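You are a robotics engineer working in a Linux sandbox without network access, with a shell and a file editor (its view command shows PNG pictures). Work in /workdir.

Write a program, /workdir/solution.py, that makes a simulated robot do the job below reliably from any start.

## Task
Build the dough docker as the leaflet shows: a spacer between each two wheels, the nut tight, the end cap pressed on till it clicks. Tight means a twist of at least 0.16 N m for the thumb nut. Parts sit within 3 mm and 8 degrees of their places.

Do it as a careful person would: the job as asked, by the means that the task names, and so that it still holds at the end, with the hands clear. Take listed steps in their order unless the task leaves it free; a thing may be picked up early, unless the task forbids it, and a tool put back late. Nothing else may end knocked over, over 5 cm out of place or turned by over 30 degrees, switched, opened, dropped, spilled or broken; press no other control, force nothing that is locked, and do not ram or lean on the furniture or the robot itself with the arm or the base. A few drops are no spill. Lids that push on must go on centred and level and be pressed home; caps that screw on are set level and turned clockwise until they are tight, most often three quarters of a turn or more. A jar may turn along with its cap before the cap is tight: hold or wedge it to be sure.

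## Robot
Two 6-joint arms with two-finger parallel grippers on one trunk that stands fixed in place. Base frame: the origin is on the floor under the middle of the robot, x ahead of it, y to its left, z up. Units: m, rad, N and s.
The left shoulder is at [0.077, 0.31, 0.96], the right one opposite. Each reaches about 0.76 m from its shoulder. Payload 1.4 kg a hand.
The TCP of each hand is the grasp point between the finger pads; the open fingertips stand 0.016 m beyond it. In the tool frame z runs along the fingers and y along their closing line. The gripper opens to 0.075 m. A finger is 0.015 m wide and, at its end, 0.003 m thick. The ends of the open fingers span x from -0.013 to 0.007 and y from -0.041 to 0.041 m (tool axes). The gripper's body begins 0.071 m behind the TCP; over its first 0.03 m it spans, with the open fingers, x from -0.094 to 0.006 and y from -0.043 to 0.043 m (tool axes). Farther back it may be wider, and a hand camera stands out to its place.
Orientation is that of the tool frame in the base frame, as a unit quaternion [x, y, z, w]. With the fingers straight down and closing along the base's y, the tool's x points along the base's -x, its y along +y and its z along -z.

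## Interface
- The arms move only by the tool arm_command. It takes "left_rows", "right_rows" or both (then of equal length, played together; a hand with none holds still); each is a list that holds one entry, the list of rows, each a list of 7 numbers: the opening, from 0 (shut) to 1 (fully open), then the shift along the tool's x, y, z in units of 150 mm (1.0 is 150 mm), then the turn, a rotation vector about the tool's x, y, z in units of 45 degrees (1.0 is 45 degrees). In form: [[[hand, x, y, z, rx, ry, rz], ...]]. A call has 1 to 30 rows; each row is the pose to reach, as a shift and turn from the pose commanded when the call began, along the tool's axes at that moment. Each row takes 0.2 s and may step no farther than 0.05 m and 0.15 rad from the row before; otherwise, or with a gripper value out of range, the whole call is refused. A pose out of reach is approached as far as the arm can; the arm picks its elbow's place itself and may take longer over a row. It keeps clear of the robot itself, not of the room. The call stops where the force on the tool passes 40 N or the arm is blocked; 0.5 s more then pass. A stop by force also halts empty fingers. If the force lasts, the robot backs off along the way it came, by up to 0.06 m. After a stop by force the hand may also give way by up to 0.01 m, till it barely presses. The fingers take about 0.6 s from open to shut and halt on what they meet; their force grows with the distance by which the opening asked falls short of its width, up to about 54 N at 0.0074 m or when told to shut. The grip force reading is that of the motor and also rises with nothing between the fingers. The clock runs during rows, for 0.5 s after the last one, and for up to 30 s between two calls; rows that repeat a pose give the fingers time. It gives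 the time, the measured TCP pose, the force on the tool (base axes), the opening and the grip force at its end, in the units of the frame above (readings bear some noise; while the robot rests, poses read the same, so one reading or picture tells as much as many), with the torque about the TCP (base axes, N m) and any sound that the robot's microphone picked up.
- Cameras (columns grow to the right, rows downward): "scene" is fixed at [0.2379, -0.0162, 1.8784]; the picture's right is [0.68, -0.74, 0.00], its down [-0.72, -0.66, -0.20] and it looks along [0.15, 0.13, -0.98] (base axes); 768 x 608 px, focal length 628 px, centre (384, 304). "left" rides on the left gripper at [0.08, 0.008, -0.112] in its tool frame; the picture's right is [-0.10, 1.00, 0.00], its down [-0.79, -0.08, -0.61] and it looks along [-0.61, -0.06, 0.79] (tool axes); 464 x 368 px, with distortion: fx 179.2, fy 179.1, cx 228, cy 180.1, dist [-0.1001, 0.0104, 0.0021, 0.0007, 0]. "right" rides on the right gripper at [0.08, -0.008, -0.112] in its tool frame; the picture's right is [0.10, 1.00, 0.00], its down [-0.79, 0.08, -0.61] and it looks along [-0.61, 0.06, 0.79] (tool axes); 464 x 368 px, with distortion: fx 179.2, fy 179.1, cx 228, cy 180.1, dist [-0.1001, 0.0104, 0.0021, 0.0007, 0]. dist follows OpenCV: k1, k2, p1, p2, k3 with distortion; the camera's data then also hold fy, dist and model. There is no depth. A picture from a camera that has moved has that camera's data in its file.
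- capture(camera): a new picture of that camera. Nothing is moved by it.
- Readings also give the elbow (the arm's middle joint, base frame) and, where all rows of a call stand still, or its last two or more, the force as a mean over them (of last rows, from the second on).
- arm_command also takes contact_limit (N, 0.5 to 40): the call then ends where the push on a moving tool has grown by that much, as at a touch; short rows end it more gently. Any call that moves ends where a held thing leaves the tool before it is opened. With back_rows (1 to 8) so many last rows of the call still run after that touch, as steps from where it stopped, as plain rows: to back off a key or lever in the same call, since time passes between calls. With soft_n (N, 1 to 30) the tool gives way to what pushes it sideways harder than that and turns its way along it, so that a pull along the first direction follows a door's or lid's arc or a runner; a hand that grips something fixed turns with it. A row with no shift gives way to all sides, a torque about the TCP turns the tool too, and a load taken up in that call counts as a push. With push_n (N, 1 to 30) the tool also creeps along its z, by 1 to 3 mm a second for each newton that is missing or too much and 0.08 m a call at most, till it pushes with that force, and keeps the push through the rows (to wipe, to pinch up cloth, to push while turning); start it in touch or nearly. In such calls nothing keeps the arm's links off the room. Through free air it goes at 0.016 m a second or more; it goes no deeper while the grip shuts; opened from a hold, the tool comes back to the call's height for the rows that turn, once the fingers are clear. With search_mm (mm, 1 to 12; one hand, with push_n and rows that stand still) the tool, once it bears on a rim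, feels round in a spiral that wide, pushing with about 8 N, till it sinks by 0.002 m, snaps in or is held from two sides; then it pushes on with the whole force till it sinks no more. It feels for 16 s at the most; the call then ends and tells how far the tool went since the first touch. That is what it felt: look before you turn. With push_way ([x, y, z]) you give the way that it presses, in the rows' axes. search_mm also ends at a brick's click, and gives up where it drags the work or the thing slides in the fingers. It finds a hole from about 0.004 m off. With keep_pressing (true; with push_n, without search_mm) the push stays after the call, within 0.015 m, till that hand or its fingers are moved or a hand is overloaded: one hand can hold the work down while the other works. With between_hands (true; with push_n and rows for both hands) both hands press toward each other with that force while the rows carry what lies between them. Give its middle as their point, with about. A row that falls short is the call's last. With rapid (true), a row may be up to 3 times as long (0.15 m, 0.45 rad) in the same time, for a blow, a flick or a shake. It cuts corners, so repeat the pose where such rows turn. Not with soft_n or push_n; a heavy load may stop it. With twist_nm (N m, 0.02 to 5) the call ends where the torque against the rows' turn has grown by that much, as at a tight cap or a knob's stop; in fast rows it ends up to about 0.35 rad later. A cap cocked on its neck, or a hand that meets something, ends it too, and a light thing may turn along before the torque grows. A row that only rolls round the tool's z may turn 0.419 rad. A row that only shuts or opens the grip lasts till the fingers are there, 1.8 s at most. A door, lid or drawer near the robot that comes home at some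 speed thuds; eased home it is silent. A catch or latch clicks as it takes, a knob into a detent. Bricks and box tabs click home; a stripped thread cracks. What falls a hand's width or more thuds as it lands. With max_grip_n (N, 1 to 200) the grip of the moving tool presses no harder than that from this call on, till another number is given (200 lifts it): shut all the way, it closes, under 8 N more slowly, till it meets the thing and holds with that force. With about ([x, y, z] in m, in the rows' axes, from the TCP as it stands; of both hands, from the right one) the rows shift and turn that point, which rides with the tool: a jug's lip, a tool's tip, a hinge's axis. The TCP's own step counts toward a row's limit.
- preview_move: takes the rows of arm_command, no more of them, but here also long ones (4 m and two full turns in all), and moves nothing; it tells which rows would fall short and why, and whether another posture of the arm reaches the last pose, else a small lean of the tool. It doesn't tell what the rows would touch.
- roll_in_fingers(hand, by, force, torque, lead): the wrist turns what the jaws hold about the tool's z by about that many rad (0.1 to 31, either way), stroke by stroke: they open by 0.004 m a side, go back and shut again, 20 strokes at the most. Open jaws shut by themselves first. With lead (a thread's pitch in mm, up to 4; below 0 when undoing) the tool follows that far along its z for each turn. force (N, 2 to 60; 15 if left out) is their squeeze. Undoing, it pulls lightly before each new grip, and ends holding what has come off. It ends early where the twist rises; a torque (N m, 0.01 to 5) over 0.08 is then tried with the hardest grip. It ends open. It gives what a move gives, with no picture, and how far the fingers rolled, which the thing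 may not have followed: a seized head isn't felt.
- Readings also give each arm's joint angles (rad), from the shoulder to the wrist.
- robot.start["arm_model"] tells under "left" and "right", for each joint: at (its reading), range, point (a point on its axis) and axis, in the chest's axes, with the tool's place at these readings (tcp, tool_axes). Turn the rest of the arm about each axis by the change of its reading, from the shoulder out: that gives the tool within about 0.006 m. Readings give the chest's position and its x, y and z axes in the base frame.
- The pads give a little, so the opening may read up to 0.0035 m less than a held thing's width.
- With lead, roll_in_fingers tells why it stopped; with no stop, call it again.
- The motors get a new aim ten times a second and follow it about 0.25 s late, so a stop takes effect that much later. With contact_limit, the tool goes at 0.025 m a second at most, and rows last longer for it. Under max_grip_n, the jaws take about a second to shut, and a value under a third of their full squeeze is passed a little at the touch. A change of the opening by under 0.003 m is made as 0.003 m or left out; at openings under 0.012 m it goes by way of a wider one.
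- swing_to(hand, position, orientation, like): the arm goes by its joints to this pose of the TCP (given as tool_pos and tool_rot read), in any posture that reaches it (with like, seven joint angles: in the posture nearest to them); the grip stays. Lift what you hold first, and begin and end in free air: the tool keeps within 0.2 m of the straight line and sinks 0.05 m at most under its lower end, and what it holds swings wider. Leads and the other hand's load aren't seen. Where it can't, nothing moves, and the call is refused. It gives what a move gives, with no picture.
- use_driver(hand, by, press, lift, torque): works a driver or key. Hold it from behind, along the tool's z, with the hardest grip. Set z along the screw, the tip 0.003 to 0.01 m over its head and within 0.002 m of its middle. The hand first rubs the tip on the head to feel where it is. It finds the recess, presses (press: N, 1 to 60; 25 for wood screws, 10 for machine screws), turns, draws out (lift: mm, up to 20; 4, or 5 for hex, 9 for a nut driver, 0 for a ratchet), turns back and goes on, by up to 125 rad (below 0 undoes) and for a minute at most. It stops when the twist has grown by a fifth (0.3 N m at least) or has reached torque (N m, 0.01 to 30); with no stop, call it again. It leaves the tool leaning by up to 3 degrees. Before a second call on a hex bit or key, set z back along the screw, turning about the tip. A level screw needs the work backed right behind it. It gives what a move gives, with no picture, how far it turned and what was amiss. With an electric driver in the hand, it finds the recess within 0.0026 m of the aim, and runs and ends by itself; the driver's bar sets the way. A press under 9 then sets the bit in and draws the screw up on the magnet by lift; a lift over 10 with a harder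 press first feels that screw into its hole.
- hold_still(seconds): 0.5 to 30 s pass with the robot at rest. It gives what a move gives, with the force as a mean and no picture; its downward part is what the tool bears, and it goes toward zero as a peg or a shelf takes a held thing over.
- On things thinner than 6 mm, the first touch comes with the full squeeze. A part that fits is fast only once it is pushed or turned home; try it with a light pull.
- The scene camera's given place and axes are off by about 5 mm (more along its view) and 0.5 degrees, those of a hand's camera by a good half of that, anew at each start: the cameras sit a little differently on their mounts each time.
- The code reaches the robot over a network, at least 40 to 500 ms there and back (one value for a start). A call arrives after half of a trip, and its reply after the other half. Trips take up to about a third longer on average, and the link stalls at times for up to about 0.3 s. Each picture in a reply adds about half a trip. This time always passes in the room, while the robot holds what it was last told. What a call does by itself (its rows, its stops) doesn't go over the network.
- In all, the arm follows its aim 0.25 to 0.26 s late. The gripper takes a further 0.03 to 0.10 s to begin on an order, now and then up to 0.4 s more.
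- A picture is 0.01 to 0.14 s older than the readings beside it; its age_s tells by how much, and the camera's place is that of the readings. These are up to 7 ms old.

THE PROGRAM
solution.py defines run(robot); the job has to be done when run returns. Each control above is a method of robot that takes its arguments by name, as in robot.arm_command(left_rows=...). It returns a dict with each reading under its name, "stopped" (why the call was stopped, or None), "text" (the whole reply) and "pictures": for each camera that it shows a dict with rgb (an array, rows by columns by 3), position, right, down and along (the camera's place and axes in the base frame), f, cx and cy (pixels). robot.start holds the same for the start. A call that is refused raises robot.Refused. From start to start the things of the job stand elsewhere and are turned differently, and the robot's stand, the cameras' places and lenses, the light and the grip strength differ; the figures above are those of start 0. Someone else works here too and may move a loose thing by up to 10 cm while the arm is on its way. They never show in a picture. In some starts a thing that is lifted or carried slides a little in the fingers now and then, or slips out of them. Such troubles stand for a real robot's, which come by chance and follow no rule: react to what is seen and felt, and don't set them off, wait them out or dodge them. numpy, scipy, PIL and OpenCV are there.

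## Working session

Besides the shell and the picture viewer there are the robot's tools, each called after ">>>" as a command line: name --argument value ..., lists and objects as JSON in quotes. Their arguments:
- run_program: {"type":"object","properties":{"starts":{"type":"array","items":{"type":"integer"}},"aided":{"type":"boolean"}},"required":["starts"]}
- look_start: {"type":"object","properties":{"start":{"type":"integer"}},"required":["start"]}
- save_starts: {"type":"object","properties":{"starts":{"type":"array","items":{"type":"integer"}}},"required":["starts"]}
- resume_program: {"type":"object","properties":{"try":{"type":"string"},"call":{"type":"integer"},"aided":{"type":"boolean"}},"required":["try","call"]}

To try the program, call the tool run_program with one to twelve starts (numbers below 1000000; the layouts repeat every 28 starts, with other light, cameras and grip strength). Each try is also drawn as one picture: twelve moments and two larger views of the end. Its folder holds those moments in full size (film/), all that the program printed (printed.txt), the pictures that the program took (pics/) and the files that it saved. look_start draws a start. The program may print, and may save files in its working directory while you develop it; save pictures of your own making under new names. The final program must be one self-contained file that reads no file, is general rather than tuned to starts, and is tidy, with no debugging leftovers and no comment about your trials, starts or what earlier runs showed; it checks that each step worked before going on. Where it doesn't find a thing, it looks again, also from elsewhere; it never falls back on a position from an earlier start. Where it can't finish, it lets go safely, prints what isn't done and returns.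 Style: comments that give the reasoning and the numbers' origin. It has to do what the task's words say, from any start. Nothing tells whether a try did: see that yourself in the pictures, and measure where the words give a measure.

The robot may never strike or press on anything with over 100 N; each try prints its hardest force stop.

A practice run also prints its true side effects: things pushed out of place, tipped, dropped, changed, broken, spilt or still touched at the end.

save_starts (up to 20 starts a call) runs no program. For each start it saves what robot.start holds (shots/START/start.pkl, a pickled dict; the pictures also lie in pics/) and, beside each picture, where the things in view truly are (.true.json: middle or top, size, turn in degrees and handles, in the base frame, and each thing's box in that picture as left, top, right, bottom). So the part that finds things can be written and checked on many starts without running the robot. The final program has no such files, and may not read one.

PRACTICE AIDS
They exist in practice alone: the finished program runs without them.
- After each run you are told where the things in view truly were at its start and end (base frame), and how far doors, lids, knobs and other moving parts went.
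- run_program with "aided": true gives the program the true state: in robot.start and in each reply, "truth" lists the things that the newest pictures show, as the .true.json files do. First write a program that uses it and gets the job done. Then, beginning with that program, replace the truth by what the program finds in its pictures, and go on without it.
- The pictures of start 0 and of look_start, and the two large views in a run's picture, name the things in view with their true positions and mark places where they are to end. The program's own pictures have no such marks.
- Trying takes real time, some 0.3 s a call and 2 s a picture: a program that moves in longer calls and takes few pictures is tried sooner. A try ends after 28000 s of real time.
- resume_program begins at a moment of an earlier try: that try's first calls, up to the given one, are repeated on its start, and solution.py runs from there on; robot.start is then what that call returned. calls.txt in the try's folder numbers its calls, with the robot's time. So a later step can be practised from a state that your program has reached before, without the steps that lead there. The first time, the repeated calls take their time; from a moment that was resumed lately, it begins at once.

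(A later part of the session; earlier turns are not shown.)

>>> run_program --starts '[0]' --aided true

```text
start 0: the program crashed; ended at 6 s after 7 calls; force stops 0; side effects: none; picture: runs/003_start0/film.png
truly, at the start (base frame, m): brass bush middle [0.339, -0.032, 0.744], turned -137.0 degrees; pin wheel middle [0.634, 0.134, 0.744], turned -91.0 degrees; blue spacer middle [0.531, -0.176, 0.744], turned -79.0 degrees; pin wheel middle [0.55, 0.184, 0.744], turned -46.0 degrees; blue spacer middle [0.462, -0.049, 0.744], turned 0.0 degrees; pin wheel middle [0.55, 0.094, 0.744], turned -24.0 degrees; blue spacer middle [0.51, -0.095, 0.744], turned -166.0 degrees; pin wheel middle [0.507, 0.28, 0.744], turned -24.0 degrees; blue spacer middle [0.414, -0.036, 0.744], turned 158.0 degrees; pin wheel middle [0.465, 0.119, 0.744], turned 20.0 degrees; blue spacer middle [0.419, -0.237, 0.744], turned 42.0 degrees; pin wheel middle [0.388, 0.205, 0.744], turned 67.0 degrees; blue spacer middle [0.469, -0.217, 0.744], turned 69.0 degrees; pin wheel middle [0.358, 0.078, 0.744], turned 65.0 degrees; brass bush middle [0.477, 0.021, 0.744], turned -34.0 degrees; thumb nut middle [0.7, -0.095, 0.746], turned 125.0 degrees
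truly, at the end (base frame, m): brass bush middle [0.339, -0.032, 0.744], turned -137.0 degrees; pin wheel middle [0.634, 0.134, 0.744], turned -91.0 degrees; blue spacer middle [0.531, -0.176, 0.744], turned -79.0 degrees; pin wheel middle [0.55, 0.184, 0.744], turned -46.0 degrees; blue spacer middle [0.462, -0.049, 0.744], turned 0.0 degrees; pin wheel middle [0.55, 0.094, 0.744], turned -24.0 degrees; blue spacer middle [0.51, -0.095, 0.744], turned -166.0 degrees; pin wheel middle [0.507, 0.28, 0.744], turned -24.0 degrees; blue spacer middle [0.414, -0.036, 0.744], turned 158.0 degrees; pin wheel middle [0.465, 0.119, 0.744], turned 20.0 degrees; blue spacer middle [0.419, -0.237, 0.744], turned 42.0 degrees; pin wheel middle [0.388, 0.205, 0.744], turned 67.0 degrees; blue spacer middle [0.469, -0.217, 0.744], turned 69.0 degrees; pin wheel middle [0.358, 0.078, 0.744], turned 65.0 degrees; brass bush middle [0.477, 0.021, 0.744], turned -34.0 degrees; thumb nut middle [0.7, -0.095, 0.746], turned 125.0 degrees
t_tool_pos', 'right_tool_rot', 'right_force', 'right_wrist_torque', 'right_grip_width', 'right_finger_force', 'right_joint angles', 'right_elbow', "right joints allow a turn about the tool's z of", 'chest position', 'chest axes', 'truth', 'pictures'] []
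== hold
t: 5.1
left_tool_pos: [0.2674, 0.454, 1.0221]
left_tool_rot: [-0.001, 1.0, 0.007, 0.001]
left_force: [-0.1, -0.4, 0.2]
left_mean force: [-0.04, -0.27, -0.01]
left_wrist_torque: [0.01, -0.01, -0.01]
left_grip_width: 0.0749
left_finger_force: 0.1
left_joint angles: [-0.543, 0.091, 0.0, 1.564, 1.48, 1.583, -0.541]
left_elbow: [0.0969, 0.3231, 1.223]
right_tool_pos: [0.4203, -0.1186, 0.8335]
right_tool_rot: [0.0, 1.0, 0.001, 0.002]
right_force: [0.3, 0.3, 0.8]
right_mean force: [0.44, 0.56, 0.86]
right_wrist_torque: [0.0, 0.04, -0.02]
right_grip_width: 0.0749
right_finger_force: 0.0
right_joint angles: [0.422, 0.761, 0.0, 1.363, 1.014, 1.571, 0.421]
right_elbow: [0.2439, -0.2169, 1.1511]
chest position: [0.0, 0.0001, 0.9599]
chest axes: [[1.0, 0.0, 0.0], [0.0, 1.0, 0.0], [0.0, 0.0, 1.0]]
['stopped', 'text', 't', 'left_tool_pos', 'left_tool_rot', 'left_force', 'left_mean force', 'left_wrist_torque', 'left_grip_width', 'left_finger_force', 'left_joint angles', 'left_elbow', 'right_tool_pos', 'right_tool_rot', 'right_force', 'right_mean force', 'right_wrist_torque', 'right_grip_width', 'right_finger_force', 'right_joint angles', 'right_elbow', 'chest position', 'chest axes', 'truth', 'pictures'] []
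== cap
taken
['stopped', 'text', 'taken', 'truth', 'pictures'] ['right']
== prev
right hand would fall short: row 1, 2 (row 1: joint 4 at its end (1 is at the shoulder); short by 0.061 m and 0.0 rad; no clear posture reaches the last pose from here)
['stopped', 'text', 'right hand would fall short', 'truth', 'pictures'] []
Traceback (most recent call last):
  File "solution.py", line 17, in run
    show('swing',robot.swing_to(hand='right',position=[0.42,-0.12,1.0],orientation=q))
                 ~~~~~~~~~~~~~~^^^^^^^^^^^^^^^^^^^^^^^^^^^^^^^^^^^^^^^^^^^^^^^^^^^^^^
Refused: it found no way there; nothing moved
```

```bash
cd /workdir; ls -R runs/003_start0 | head -60; cat runs/003_start0/calls.txt; cut -c1-900 runs/003_start0/printed.txt | head -75
```

```text
runs/003_start0:
calls.txt
film
film.png
pics
printed.txt
solution.py

runs/003_start0/film:
00_0s.png
01_0s.png
02_0s.png
03_5s.png
04_5s.png
05_5s.png
06_5s.png
07_5s.png
08_5s.png
09_6s.png
10_6s.png
11_6s.png

runs/003_start0/pics:
000_left.json
000_left.png
000_right.json
000_right.png
000_scene.json
000_scene.png
002_right.json
002_right.png
006_right.json
006_right.png
1 1.5 s swing_to
2 1.8 s capture
3 3.4 s arm_command
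4 5.1 s hold_still
5 5.3 s capture
6 5.6 s preview_move
/workdir/runs/003_start0 ['.link', 'solution.py', 'printed.txt', 'pics'] 3.13.15 (main, Aug  5 2026, 12:25:43) [GCC 15.3.0] True
['Refused', 'start']
[{'name': 'brass bush', 'centre': [0.339, -0.032, 0.744], 'size': [0.019, 0.019, 0.008], 'yaw': -137.0, 'tilt': 0, 'foot_top_z': [0.74, 0.748]}, {'name': 'pin wheel', 'centre': [0.634, 0.134, 0.744], 'size': [0.058, 0.056, 0.009], 'yaw': -91.0, 'tilt': 0, 'foot_top_z': [0.74, 0.749]}, {'name': 'blue spacer', 'centre': [0.531, -0.176, 0.744], 'size': [0.025, 0.025, 0.008], 'yaw': -79.0, 'tilt': 0, 'foot_top_z': [0.74, 0.748]}, {'name': 'pin wheel', 'centre': [0.55, 0.184, 0.744], 'size': [0.058, 0.056, 0.009], 'yaw': -46.0, 'tilt': 0, 'foot_top_z': [0.74, 0.749]}, {'name': 'blue spacer', 'centre': [0.462, -0.049, 0.744], 'size': [0.025, 0.025, 0.008], 'yaw': 0.0, 'tilt': 0, 'foot_top_z': [0.74, 0.748]}, {'name': 'pin wheel', 'centre': [0.55, 0.094, 0.744], 'size': [0.058, 0.056, 0.009], 'yaw': -24.0, 'tilt': 0, 'foot_top_z': [0.74, 0.749]}, {'name': 'blue spacer', 'centre': [0.51, -0.095,
== swing
t: 1.5
left_tool_pos: [0.2672, 0.4543, 1.0221]
left_tool_rot: [-0.002, 1.0, 0.007, 0.001]
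left_force: [0.0, 0.0, 1.5]
left_wrist_torque: [0.03, 0.02, 0.02]
left_grip_width: 0.0749
left_finger_force: 0.0
left_joint angles: [-0.545, 0.091, 0.0, 1.564, 1.48, 1.583, -0.541]
left_elbow: [0.0969, 0.3231, 1.223]
right_tool_pos: [0.4199, -0.1182, 0.9512]
right_tool_rot: [-0.002, 1.0, 0.002, 0.006]
right_force: [-2.3, -0.1, -0.6]
right_wrist_torque: [0.07, -0.04, 0.08]
right_grip_width: 0.0749
right_finger_force: 0.1
right_joint angles: [0.424, 0.696, 0.0, 0.998, 1.435, 1.573, 0.421]
right_elbow: [0.2331, -0.2221, 1.1631]
chest position: [0.0, 0.0001, 0.9599]
chest axes: [[1.0, 0.0001, 0.0], [-0.0001, 1.0, 0.0], [0.0, 0.0, 1.0]]
['stopped', 'text', 't', 'left_tool_pos', 'left_tool_rot', 'left_force', 'left_wrist_torque', 'left_grip_width', 'left_finger_force', 'left_joint angles', 'left_elbow', 'right_tool_pos', 'right_tool_rot', 'right_force', 'right_wrist_torque', 'right_grip_width', 'right_finger_force', 'right_joint angles', 'right_elbow', 'chest position', 'chest axes', 'truth', 'pictures'] []
== cap
taken
['stopped', 'text', 'taken', 'truth', 'pictures'] ['right']
== cmd
t: 3.4
left_tool_pos: [0.2674, 0.454, 1.0221]
left_tool_rot: [-0.001, 1.0, 0.007, 0.001]
left_force: [-0.7, 0.3, 0.1]
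left_wrist_torque: [0.04, 0.0, 0.01]
left_grip_width: 0.0749
left_finger_force: 0.1
left_joint angles: [-0.543, 0.091, 0.0, 1.564, 1.48, 1.583, -0.541]
left_elbow: [0.0969, 0.3231, 1.223]
right_tool_pos: [0.4204, -0.1186, 0.8335]
right_tool_rot: [-0.001, 1.0, 0.001, 0.002]
right_force: [1.4, 1.0, 1.1]
right_wrist_torque: [0.01, 0.08, -0.03]
right_grip_width: 0.0749
right_finger_force: 0.3
right_joint angles: [0.422, 0.761, 0.0, 1.363, 1.014, 1.571, 0.421]
right_elbow: [0.2439, -0.2169, 1.1511]
right joints allow a turn about the tool's z of: [1.571, -2.618]
chest position: [0.0, 0.0001, 0.9599]
chest axes: [[1.0, 0.0, 0.0], [0.0, 1.0, 0.0], [0.0, 0.0, 1.0]]
['stopped', 'text', 't', 'left_tool_pos', 'left_tool_rot', 'left_force', 'left_wrist_torque', 'left_grip_width', 'left_finger_force', 'left_joint angles', 'left_elbow', 'right_tool_pos', 'right_tool_rot', 'right_force', 'right_wrist_torque', 'right_grip_width', 'right_finger_force', 'right_joint angles', 'right_elbow', "right joints allow a turn about the tool's z of", 'chest position', 'chest axes', 'truth', 'pictures'] []
== hold
t: 5.1
left_tool_pos: [0.2674, 0.454, 1.0221]
left_tool_rot: [-0.001, 1.0, 0.007, 0.001]
left_force: [-0.1, -0.4, 0.2]
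left_mean force: [-0.04, -0.27, -0.01]
left_wrist_torque: [0.01, -0.01, -0.01]
left_grip_width: 0.0749
left_finger_force: 0.1
left_joint angles: [-0.543, 0.091, 0.0, 1.564, 1.48, 1.583, -0.541]
left_elbow: [0.0969, 0.3231, 1.223]
right_tool_pos: [0.4203, -0.1186, 0.8335]
right_tool_rot: [0.0, 1.0, 0.001, 0.002]
right_force: [0.3, 0.3, 0.8]
right_mean force: [0.44, 0.56, 0.86]
right_wrist_torque: [0.0, 0.04, -0.02]
right_grip_width: 0.0749
right_finger_force: 0.0
right_joint angles: [0.422, 0.761, 0.0, 1.363, 1.014, 1.571, 0.421]
right_elbow: [0.2439, -0.2169, 1.1511]
chest position: [0.0, 0.0001, 0.9599]
chest axes: [[1.0, 0.0, 0.0], [0.0, 1.0, 0.0], [0.0, 0.0, 1.0]]
['stopped', 'text', 't', 'left_tool_pos', 'left_tool_rot', 'left_force', 'left_mean force', 'left_wrist_torque', 'left_grip_width', 'left_finger_force', 'left_joint angles', 'left_elbow', 'right_tool_pos', 'right_tool_rot', 'right_force', 'right_mean force', 'right_wrist_torque', 'right_grip_width', 'right_finger_force', 'right_joint angles', 'right_elbow', 'chest position', 'chest axes', 'truth', 'pictures'] []
== cap
taken
['stopped', 'text', 'taken', 'truth', 'pictures'] ['right']
```

```bash
cd /workdir; cat > w/up.py <<'E'
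import cv2,sys,numpy as np
# up.py scale cols files...
s=float(sys.argv[1]); n=int(sys.argv[2]); ims=[cv2.resize(cv2.imread(f),None,fx=s,fy=s,interpolation=cv2.INTER_CUBIC) for f in sys.argv[3:]]
for i,f in zip(ims,sys.argv[3:]): cv2.putText(i,f.split('/')[-1],(5,18),0,0.6,(0,255,255),1)
h=max(i.shape[0] for i in ims); w=max(i.shape[1] for i in ims)
ims=[cv2.copyMakeBorder(i,0,h-i.shape[0],0,w-i.shape[1],0) for i in ims]
while len(ims)%n: ims.append(np.zeros_like(ims[0]))
cv2.imwrite('w/v.jpg',np.vstack([np.hstack(ims[i:i+n]) for i in range(0,len(ims),n)]),[1,92])
E
python3 w/up.py 2 2 runs/003_start0/pics/002_right.png runs/003_start0/pics/006_right.png
```

```text
(no output)
```

View /workdir/w/v.jpg

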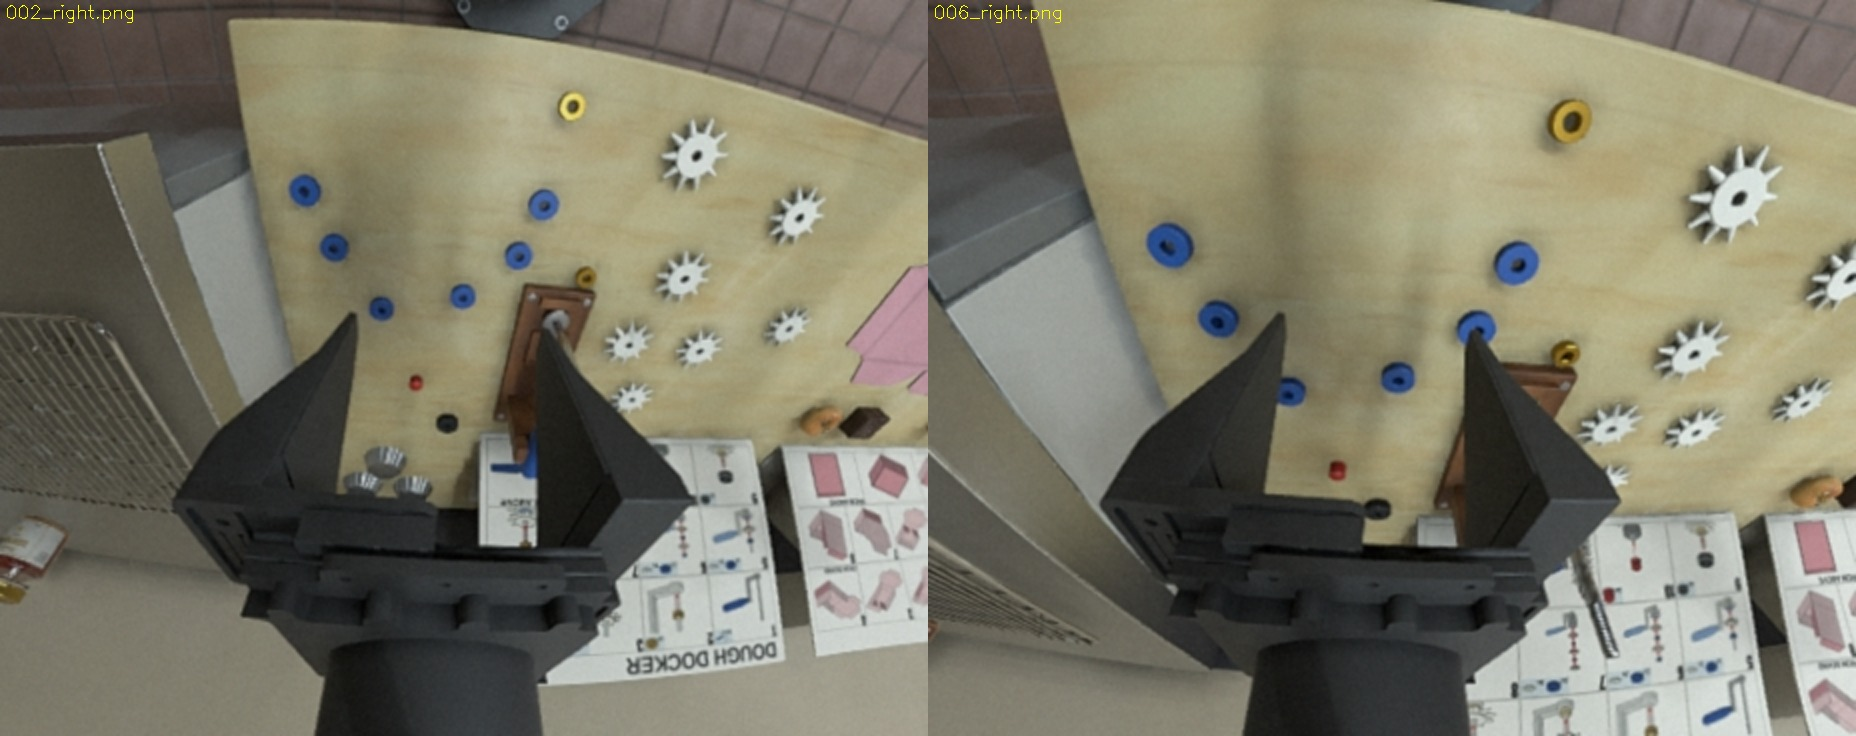

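View /workdir/runs/003_start0/film.png

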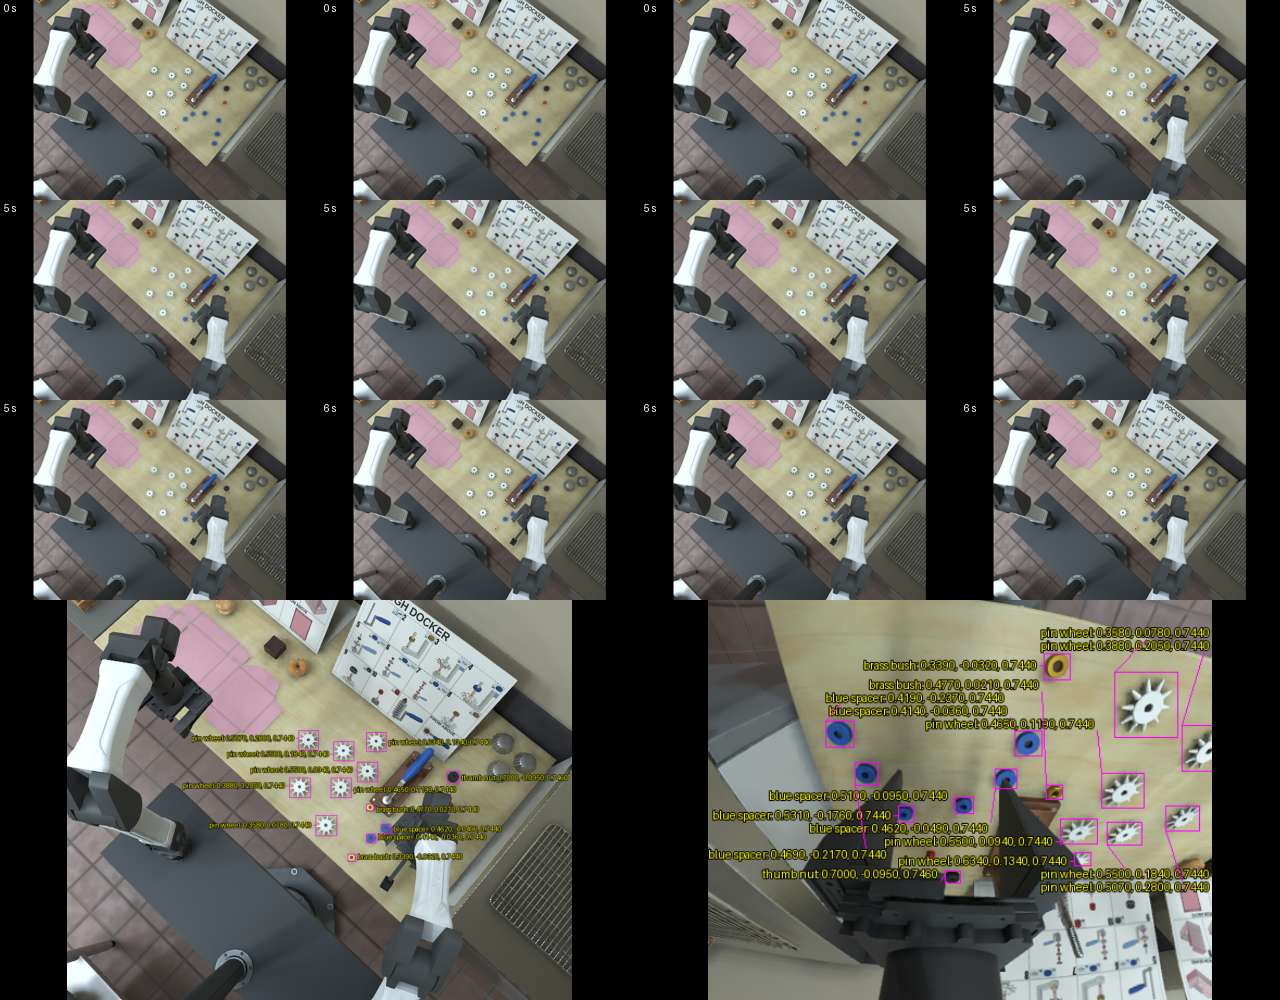

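```bash
cd /workdir; df -h . | tail -1; cat > w/lib.py <<'E'
import numpy as np, cv2, pickle, os, glob, json
from scipy.spatial.transform import Rotation as Ro
from scipy.optimize import least_squares
np.set_printoptions(precision=4,suppress=True,linewidth=200)
def rot(v): return cv2.Rodrigues(np.asarray(v,float))[0]
def rvec(R): return Ro.from_matrix(R).as_rotvec()
DOWN=np.diag([-1.,1,-1])
J=[0,1,3,4,5,6]
class Kin:
    def __init__(s,start,side):
        m=start['arm_model'][side]; c=np.array(start['chest position'])
        c=np.array([0,0,0.96])
        s.at=np.array(m['at'])[J]; s.pt=np.array(m['point'])[J]+c
        a=np.array(m['axis'])[J]; s.ax=a/np.linalg.norm(a,axis=1)[:,None]
        s.lim=np.array(m['range'])[J]; s.p0=np.array(m['tcp'])+c
        s.R0=Ro.from_matrix(np.array(m['tool_axes']).T).as_matrix()
    def fk(s,q,full=False):
        R=np.eye(3);t=np.zeros(3);A=[];P=[]
        for a,p,d in zip(s.ax,s.pt,q-s.at):
            A.append(R@a);P.append(R@p+t)
            r=rot(a*d); t=t+R@(p-r@p); R=R@r
        p=R@s.p0+t
        if full: return p,R@s.R0,np.array(A),np.array(P)
        return p,R@s.R0
    def ik(s,p,R,q=None):
        q=np.array(s.at if q is None else q)
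        for i in range(60):
            pp,RR,A,P=s.fk(q,True)
            e=np.r_[p-pp,0.3*rvec(R@RR.T)]
            if np.linalg.norm(e)<1e-5: break
            Jm=np.c_[np.cross(A,pp-P),0.3*A].T
            d=np.linalg.solve(Jm.T@Jm+1e-4*np.eye(6),Jm.T@e)
            q=q+d*min(1,0.4/np.abs(d).max())
        return q,np.linalg.norm(e),np.minimum(q-s.lim[:,0],s.lim[:,1]-q)
def down(yaw=0,pitch=0):
    # pitch>0: fingers point forward
    return rot([0,0,yaw])@rot([0,-pitch,0])@DOWN
class Log:
    def __init__(s,robot): s.r=robot; s.start=robot.start; s.Refused=robot.Refused; s.f=open('log.pkl','wb'); s.put('start',{},robot.start)
    def put(s,n,kw,r):
        r=dict(r); r['pictures']={c:{**p,'rgb':cv2.imencode('.png',p['rgb'])[1]} for c,p in r.get('pictures',{}).items()}
        pickle.dump((n,kw,r),s.f); s.f.flush()
    def __getattr__(s,n):
        def f(**kw):
            r=getattr(s.r,n)(**kw); s.put(n,kw,r); return r
        return f
def load(d):
    out=[]
    with open(d+'/log.pkl','rb') as f:
        while True:
            try: n,kw,r=pickle.load(f)
            except EOFError: break
            for p in r['pictures'].values(): p['rgb']=cv2.imdecode(p['rgb'],1)
            out.append((n,kw,r))
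    return out
class Arm:
    def __init__(s,robot,side,start=None):
        s.r=robot;s.side=side;s.k=Kin(start or robot.start,side);s.grip=1.0
        s.upd(robot.start if side+'_tool_pos' in robot.start else robot.hold_still(seconds=0.5))
    def upd(s,r):
        s.last=r;s.p=np.array(r[s.side+'_tool_pos']);s.R=Ro.from_quat(r[s.side+'_tool_rot']).as_matrix();s.q=np.array(r[s.side+'_joint angles'])[J]
        s.w=r[s.side+'_grip_width'];s.F=np.array(r[s.side+'_force']);return r
    def move(s,p=None,R=None,grip=None,step=0.03,hold=0,**kw):
        if grip is not None: s.grip=grip
        d=np.zeros(3) if p is None else s.R.T@(np.array(p)-s.p); w=np.zeros(3) if R is None else rvec(s.R.T@R)
        n=int(max(1,np.ceil(np.linalg.norm(d)/step),np.ceil(np.linalg.norm(w)/0.13)))
        rows=[[s.grip,*(d*min(i,n)/n/0.15),*(w*min(i,n)/n/(np.pi/4))] for i in range(1,n+1+hold)]
        r=s.upd(s.r.arm_command(**{s.side+'_rows':[np.array(rows).tolist()]},**kw))
        if r['stopped']: print('stopped',r['stopped'])
        return r
    def swing(s,p,R): return s.upd(s.r.swing_to(hand=s.side,position=list(map(float,p)),orientation=Ro.from_matrix(R).as_quat().tolist()))
    def pic(s): return s.r.capture(camera=s.side)['pictures'][s.side]
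E
cat > w/t1.py <<'E'
from lib import *
d=pickle.load(open('../shots/0/start.pkl','rb'))
k=Kin(d,'right')
print(k.fk(np.array([0.422, 0.761, 1.363, 1.014, 1.571, 0.421])), [0.4203, -0.1186, 0.8335])
print(k.fk(np.array([0.424, 0.696, 0.998, 1.435, 1.573, 0.421])), [0.4199, -0.1182, 0.9512])
for pitch in (0,0.2,0.4):
  print('pitch',pitch)
  for r in (0.15,0.2,0.3,0.4,0.45,0.5,0.55,0.6,0.65,0.7):
    ok=[z for z in np.arange(0.74,1.2,0.01) if (lambda o:o[1]<1e-4 and o[2].min()>0.0)(k.ik(np.array([0.06+r,-0.3,z]),down(0,pitch),[0,0.7,1.3,1,1.57,0]))]
    print(r,np.round([min(ok),max(ok)],2) if ok else None)
E
cd w; python3 t1.py
```

```text
/dev/vda        252G  1.5G   80G   2% /
(array([ 0.42  , -0.1186,  0.8331]), array([[-1.    , -0.0011,  0.0033],
       [-0.0011,  1.    ,  0.0013],
       [-0.0033,  0.0013, -1.    ]])) [0.4203, -0.1186, 0.8335]
(array([ 0.4197, -0.1183,  0.9512]), array([[-0.9999, -0.0031,  0.0123],
       [-0.003 ,  1.    ,  0.0032],
       [-0.0123,  0.0031, -0.9999]])) [0.4199, -0.1182, 0.9512]
pitch 0
0.15 [0.74 1.02]
0.2 [0.74 1.03]
0.3 [0.74 1.02]
0.4 [0.74 0.96]
0.45 [0.74 0.9 ]
0.5 None
0.55 None
0.6 None
0.65 None
0.7 None
pitch 0.2
0.15 [0.74 1.05]
0.2 [0.74 1.07]
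0.3 [0.74 1.07]
0.4 [0.74 1.03]
0.45 [0.74 0.99]
0.5 [0.74 0.91]
0.55 None
0.6 None
0.65 None
0.7 None
pitch 0.4
0.15 [0.76 1.09]
0.2 [0.74 1.11]
0.3 [0.74 1.12]
0.4 [0.74 1.1 ]
0.45 [0.74 1.06]
0.5 [0.74 1.01]
0.55 [0.74 0.91]
0.6 None
0.65 None
0.7 None
```

```bash
cd /workdir; cat > solution.py <<'E'
import sys; sys.path.insert(0,'/workdir/w')
from lib import *
def run(robot):
    robot=Log(robot)
    L=Arm(robot,'left');R=Arm(robot,'right')
    def go(a,p,th,dy=0,pic=True):
        b=a.k.pt[0]; yaw=np.arctan2(p[1]-b[1],p[0]-b[0])+np.radians(dy)
        Rm=down(yaw,np.radians(th))
        q,e,m=a.k.ik(np.array(p),Rm,a.q)
        if e>1e-4 or m.min()<0: print('unreach',p,th,dy,e,m); return
        a.move(p,Rm); print(a.side,p,th,dy,'err',(a.p-p)*1000,np.degrees(rvec(a.R@Rm.T)),a.F)
        if pic: a.pic()
    go(L,[0.3,0.4,1.0],10,pic=False)
    go(R,[0.3,-0.25,1.0],10)
    go(R,[0.36,-0.14,0.98],10)
    go(R,[0.42,-0.11,0.98],30)
    go(R,[0.42,-0.11,0.95],30)
    go(R,[0.42,-0.11,0.95],30,30)
    go(R,[0.42,-0.11,0.95],30,-30)
    go(R,[0.42,-0.11,0.95],0)
    go(R,[0.50,-0.11,0.98],40)
    go(R,[0.58,-0.02,0.98],50,-20)
    go(R,[0.42,-0.22,0.98],30)
    go(R,[0.42,-0.22,0.88],30)
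    go(R,[0.42,-0.22,0.80],30)
    go(R,[0.42,-0.20,0.80],20,40)
    go(R,[0.42,-0.22,0.80],0)
    go(R,[0.32,-0.22,0.80],0)
    go(R,[0.32,-0.22,0.90],0)
    go(R,[0.32,-0.2,1.0],0)
    go(R,[0.3,-0.02,1.0],0,-90+(-50))
    go(R,[0.3,-0.02,1.0],0,-50)
    go(L,[0.4,0.1,1.0],20)
    go(L,[0.4,0.1,0.9],20)
    go(L,[0.4,0.1,0.8],20)
    go(L,[0.5,0.1,0.8],30)
    go(L,[0.5,0.1,0.8],30,30)
    go(L,[0.35,0.1,0.8],0)
    go(L,[0.35,0.15,0.95],0,-50)
    go(L,[0.33,0.12,0.95],20,-60)
    robot.capture(camera='scene')
    R.move(grip=0.3,hold=3); R.pic(); L.pic()
    R.move(grip=0.0,hold=3); R.pic(); L.pic()
    go(L,[0.55,0.1,0.9],45,20)
    go(L,[0.55,0.2,0.95],45,20)
E
```

```text
(no output)
```

>>> run_program --starts '[1]' --aided true

```text
start 1: the program ran to its end; ended at 73 s after 62 calls; force stops 0; side effects: none; picture: runs/004_start1/film.png
truly, at the start (base frame, m): brass bush middle [0.294, -0.098, 0.744], turned -59.0 degrees; pin wheel middle [0.543, 0.031, 0.744], turned -73.0 degrees; blue spacer middle [0.44, -0.269, 0.744], turned -42.0 degrees; pin wheel middle [0.5, 0.141, 0.744], turned -54.0 degrees; blue spacer middle [0.342, -0.111, 0.744], turned -53.0 degrees; pin wheel middle [0.442, 0.001, 0.744], turned -1.0 degrees; blue spacer middle [0.401, -0.159, 0.744], turned -37.0 degrees; pin wheel middle [0.389, 0.159, 0.744], turned 6.0 degrees; blue spacer middle [0.293, -0.142, 0.744], turned -16.0 degrees; pin wheel middle [0.365, 0.019, 0.744], turned 20.0 degrees; blue spacer middle [0.364, -0.22, 0.744], turned -2.0 degrees; pin wheel middle [0.294, 0.16, 0.744], turned 13.0 degrees; blue spacer middle [0.268, -0.218, 0.744], turned 35.0 degrees; pin wheel middle [0.267, -0.019, 0.744], turned 58.0 degrees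; brass bush middle [0.325, -0.323, 0.744], turned 149.0 degrees; thumb nut middle [0.469, -0.184, 0.746], turned -34.0 degrees
truly, at the end (base frame, m): brass bush middle [0.294, -0.098, 0.744], turned -59.0 degrees; pin wheel middle [0.543, 0.031, 0.744], turned -73.0 degrees; blue spacer middle [0.44, -0.269, 0.744], turned -42.0 degrees; pin wheel middle [0.5, 0.141, 0.744], turned -54.0 degrees; blue spacer middle [0.342, -0.111, 0.744], turned -53.0 degrees; pin wheel middle [0.442, 0.001, 0.744], turned -1.0 degrees; blue spacer middle [0.401, -0.159, 0.744], turned -37.0 degrees; pin wheel middle [0.389, 0.159, 0.744], turned 6.0 degrees; blue spacer middle [0.293, -0.142, 0.744], turned -16.0 degrees; pin wheel middle [0.365, 0.019, 0.744], turned 20.0 degrees; blue spacer middle [0.364, -0.22, 0.744], turned -2.0 degrees; pin wheel middle [0.294, 0.16, 0.744], turned 13.0 degrees; blue spacer middle [0.268, -0.218, 0.744], turned 35.0 degrees; pin wheel middle [0.267, -0.019, 0.744], turned 58.0 degrees; brass bush middle [0.325, -0.323, 0.744], turned 149.0 degrees; thumb nut middle [0.469, -0.184, 0.746], turned -34.0 degrees
1, 0.98] 30 0 err [ 1.9  3.1 -1.5] [-0.1407  0.4595  0.4454] [5.8 1.7 1.9]
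right [0.42, -0.11, 0.95] 30 0 err [-0.3  1.8  0.3] [ 0.1644 -0.0655  0.2503] [5.9 2.6 1.3]
right [0.42, -0.11, 0.95] 30 30 err [-0.6 -0.8  0.3] [ 0.3379 -0.5194 -0.2458] [-5.7 -1.  -2.4]
right [0.42, -0.11, 0.95] 30 -30 err [ 0.6 -1.9  0.1] [-0.075   0.2051  0.256 ] [3.3 1.1 0.6]
right [0.42, -0.11, 0.95] 0 0 err [-2.3  0.4  0.5] [-0.4734 -0.4713 -0.5296] [-8.8 -4.6 -3.9]
right [0.5, -0.11, 0.98] 40 0 err [ 1.4  1.5 -3.7] [-0.0256  0.7182  0.2665] [6.8 2.6 2.4]
right [0.58, -0.02, 0.98] 50 -20 err [ 0.8 -2.3  4.4] [ 0.3186 -0.4341  0.3129] [-6.6 -5.9 -2. ]
right [0.42, -0.22, 0.98] 30 0 err [ 2.2  3.4 -3.5] [ 0.0776 -0.2997 -0.2779] [3.8 1.1 2.4]
right [0.42, -0.22, 0.88] 30 0 err [-3.  -0.4  4.8] [-0.194   0.1456 -0.336 ] [4.6 0.8 0.2]
right [0.42, -0.22, 0.8] 30 0 err [-0.4  0.5 -0.6] [ 0.065   0.2854 -0.0243] [0.1 0.7 1.8]
right [0.42, -0.2, 0.8] 20 40 err [-0.3 -1.9 -1.1] [-0.133   0.0265 -0.011 ] [-4.2 -0.7 -0.9]
right [0.42, -0.22, 0.8] 0 0 err [-1.2  1.8  0.5] [ 0.4807 -0.1778  0.9109] [-1.6  0.7 -0.8]
right [0.32, -0.22, 0.8] 0 0 err [-1.  -3.  -1.6] [-0.3629  0.8723 -0.7777] [ 4.8  1.5 -1.8]
right [0.32, -0.22, 0.9] 0 0 err [-1.5  1.6 -1.7] [-0.0622 -0.3569  0.0325] [-1.2 -0.8 -2. ]
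right [0.32, -0.2, 1.0] 0 0 err [ 1.5 -0.5  2. ] [ 0.0129 -0.6972 -0.1715] [-0.3  0.  -0.3]
unreach [0.3, -0.02, 1.0] 0 -140 2.47968544590811e-07 [ 2.2417  1.7857  1.4291  0.1079  1.5359 -0.2995]
unreach [0.3, -0.02, 1.0] 0 -50 2.7431895720996296e-07 [ 2.242   1.5378  1.0491 -0.0001  1.5359  1.2716]
left [0.4, 0.1, 1.0] 20 0 err [-6.1  3.  -3.7] [-0.1822  0.13    0.2936] [-4.1  3.6 -2.1]
left [0.4, 0.1, 0.9] 20 0 err [ 2.5 -1.7  4.4] [-0.1848 -0.6122 -0.1507] [-0.2 -0.3  2.1]
left [0.4, 0.1, 0.8] 20 0 err [-0.3 -0.6 -0.5] [ 0.1455  0.0201 -0.3508] [ 0.9 -0.4  1.7]
left [0.5, 0.1, 0.8] 30 0 err [-4.   0.9 -0.5] [ 0.167   0.6675 -0.1846] [-5.3  1.7  1. ]
left [0.5, 0.1, 0.8] 30 30 err [3.8 0.8 0. ] [-0.3424 -0.5369 -0.1973] [-7.8  4.   1.3]
left [0.35, 0.1, 0.8] 0 0 err [ 1.5 -1.3  0.3] [ 0.2188 -0.0681  0.8755] [-0.9  1.7  0.1]
left [0.35, 0.15, 0.95] 0 -50 err [-0.9 -3.4 -5.5] [ 0.4474  0.3756 -0.1487] [-0.7 -0.7 -0.8]
left [0.33, 0.12, 0.95] 20 -60 err [-0.3  1.5  3.1] [ 0.1142 -0.0407 -0.254 ] [ 1.3  0.3 -0.3]
left [0.55, 0.1, 0.9] 45 20 err [-1.   0.6  2.6] [-0.4356  0.086  -0.3342] [-6.6  2.6 -1.7]
left [0.55, 0.2, 0.95] 45 20 err [ 2.7  0.1 -2.9] [-0.1721 -0.5351  0.1332] [-1.8 -1.8 -1.7]
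```

```bash
cd /workdir; P=runs/004_start1/pics; ls $P | grep png | tr '\n' ' '; python3 w/up.py 1.35 3 $(ls $P/*_right.png | sed -n '3,11p')
```

```text
000_left.png 000_right.png 000_scene.png 003_right.png 006_right.png 008_right.png 010_right.png 013_right.png 015_right.png 018_right.png 020_right.png 022_right.png 025_right.png 027_right.png 029_right.png 032_right.png 034_right.png 036_right.png 039_right.png 041_right.png 044_left.png 046_left.png 048_left.png 051_left.png 053_left.png 056_left.png 058_left.png 060_left.png 062_scene.png 064_right.png 065_left.png 068_right.png 069_left.png 071_left.png 074_left.png 
```

View /workdir/w/v.jpg

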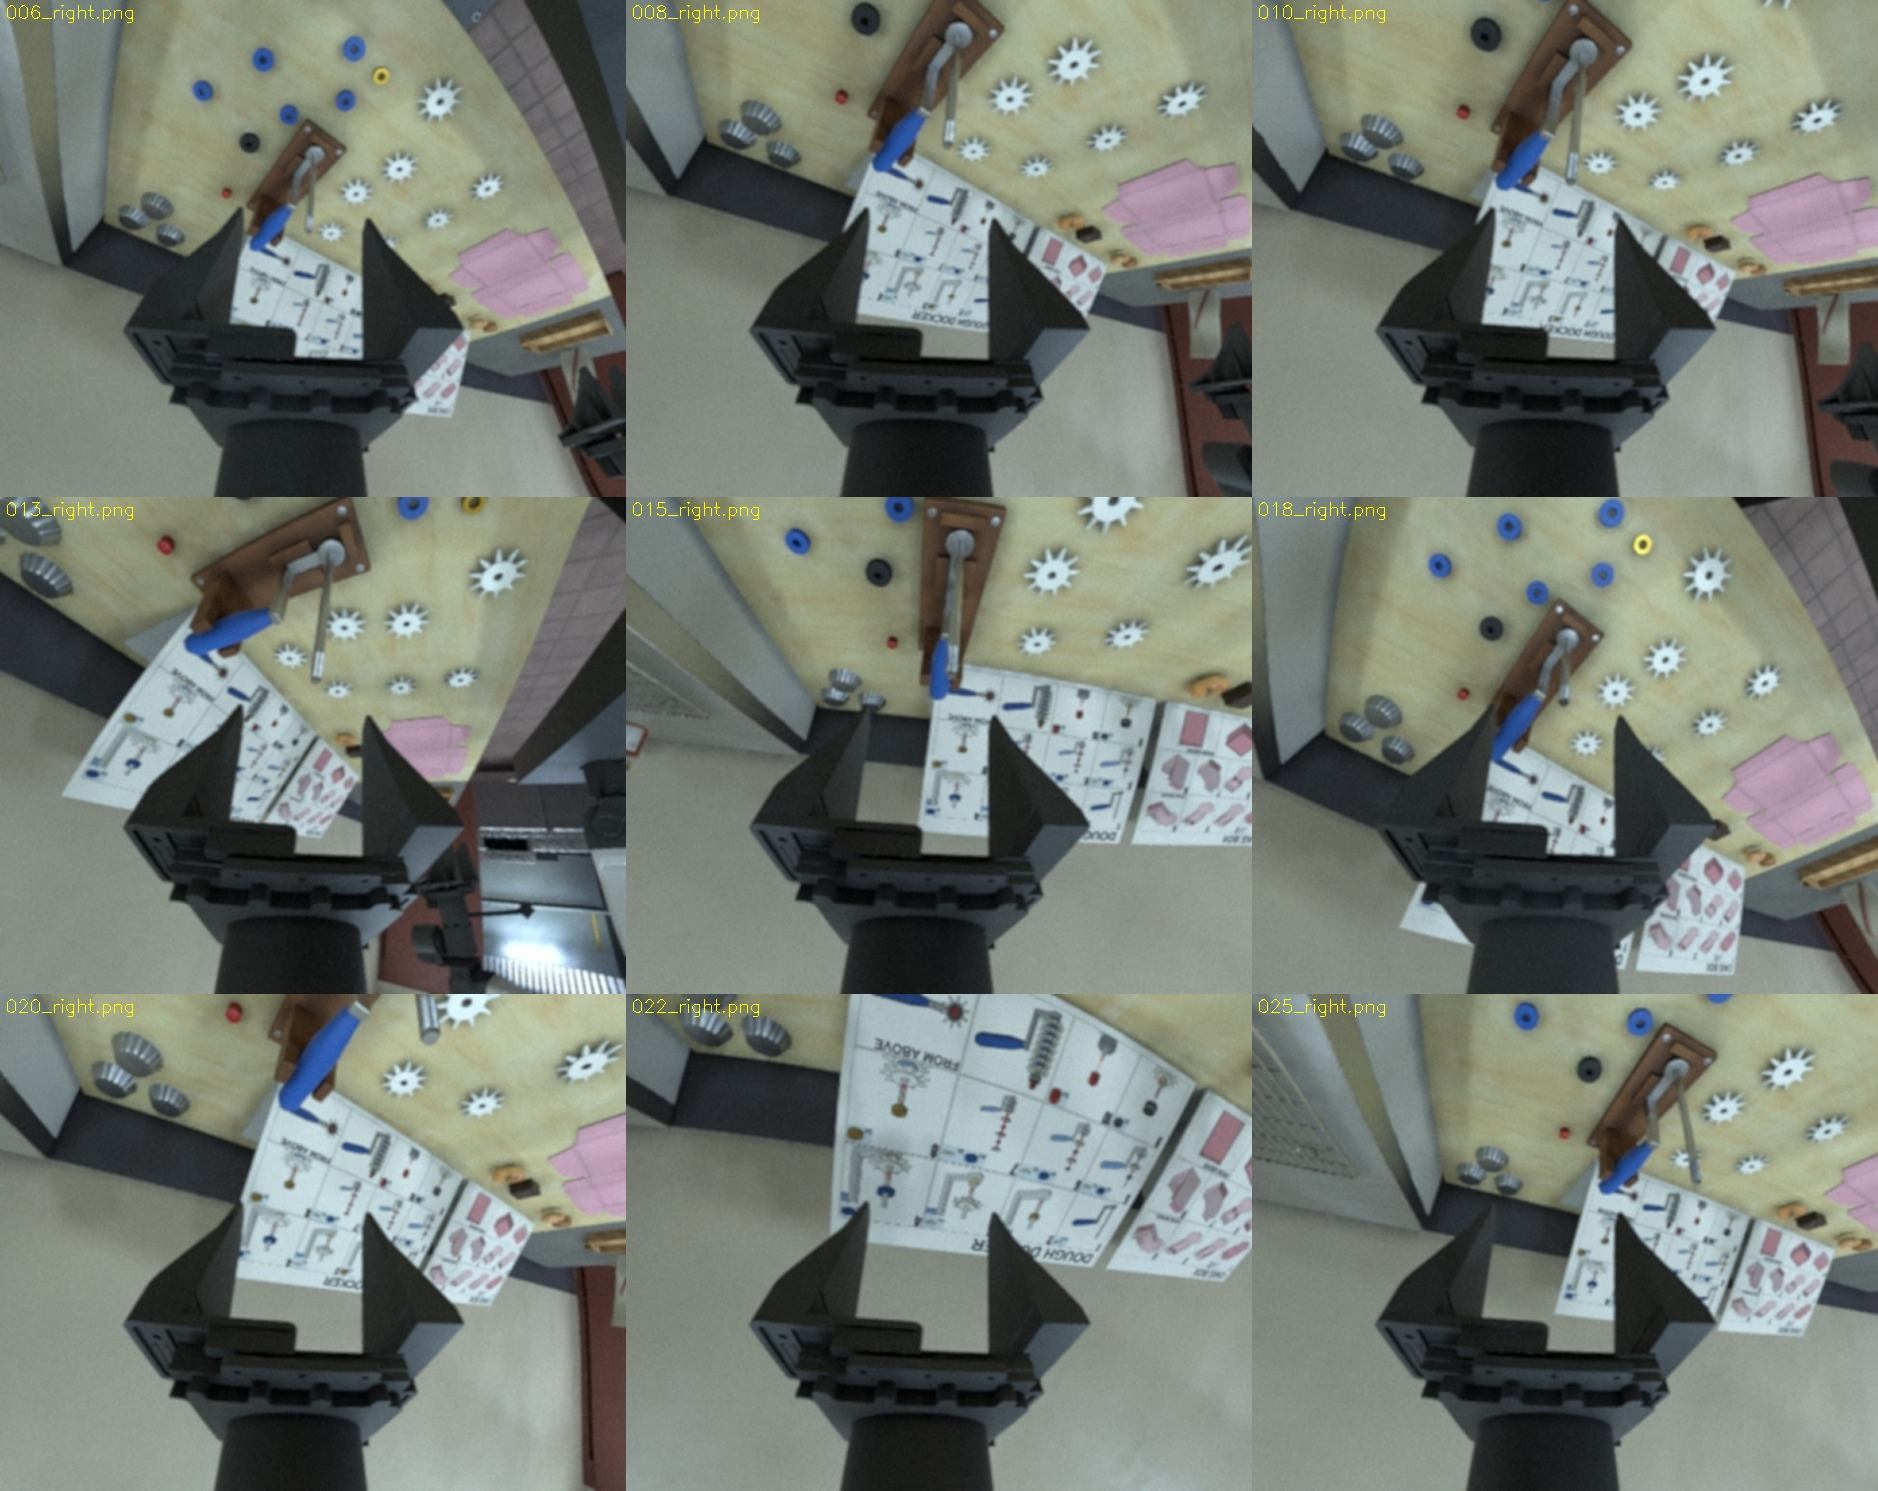

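```bash
cd /workdir; P=runs/004_start1/pics; python3 w/up.py 1.35 3 $P/029_right.png $P/032_right.png $P/034_right.png $P/048_left.png $P/051_left.png $P/060_left.png $P/064_right.png $P/068_right.png $P/069_left.png
```

```text
(no output)
```

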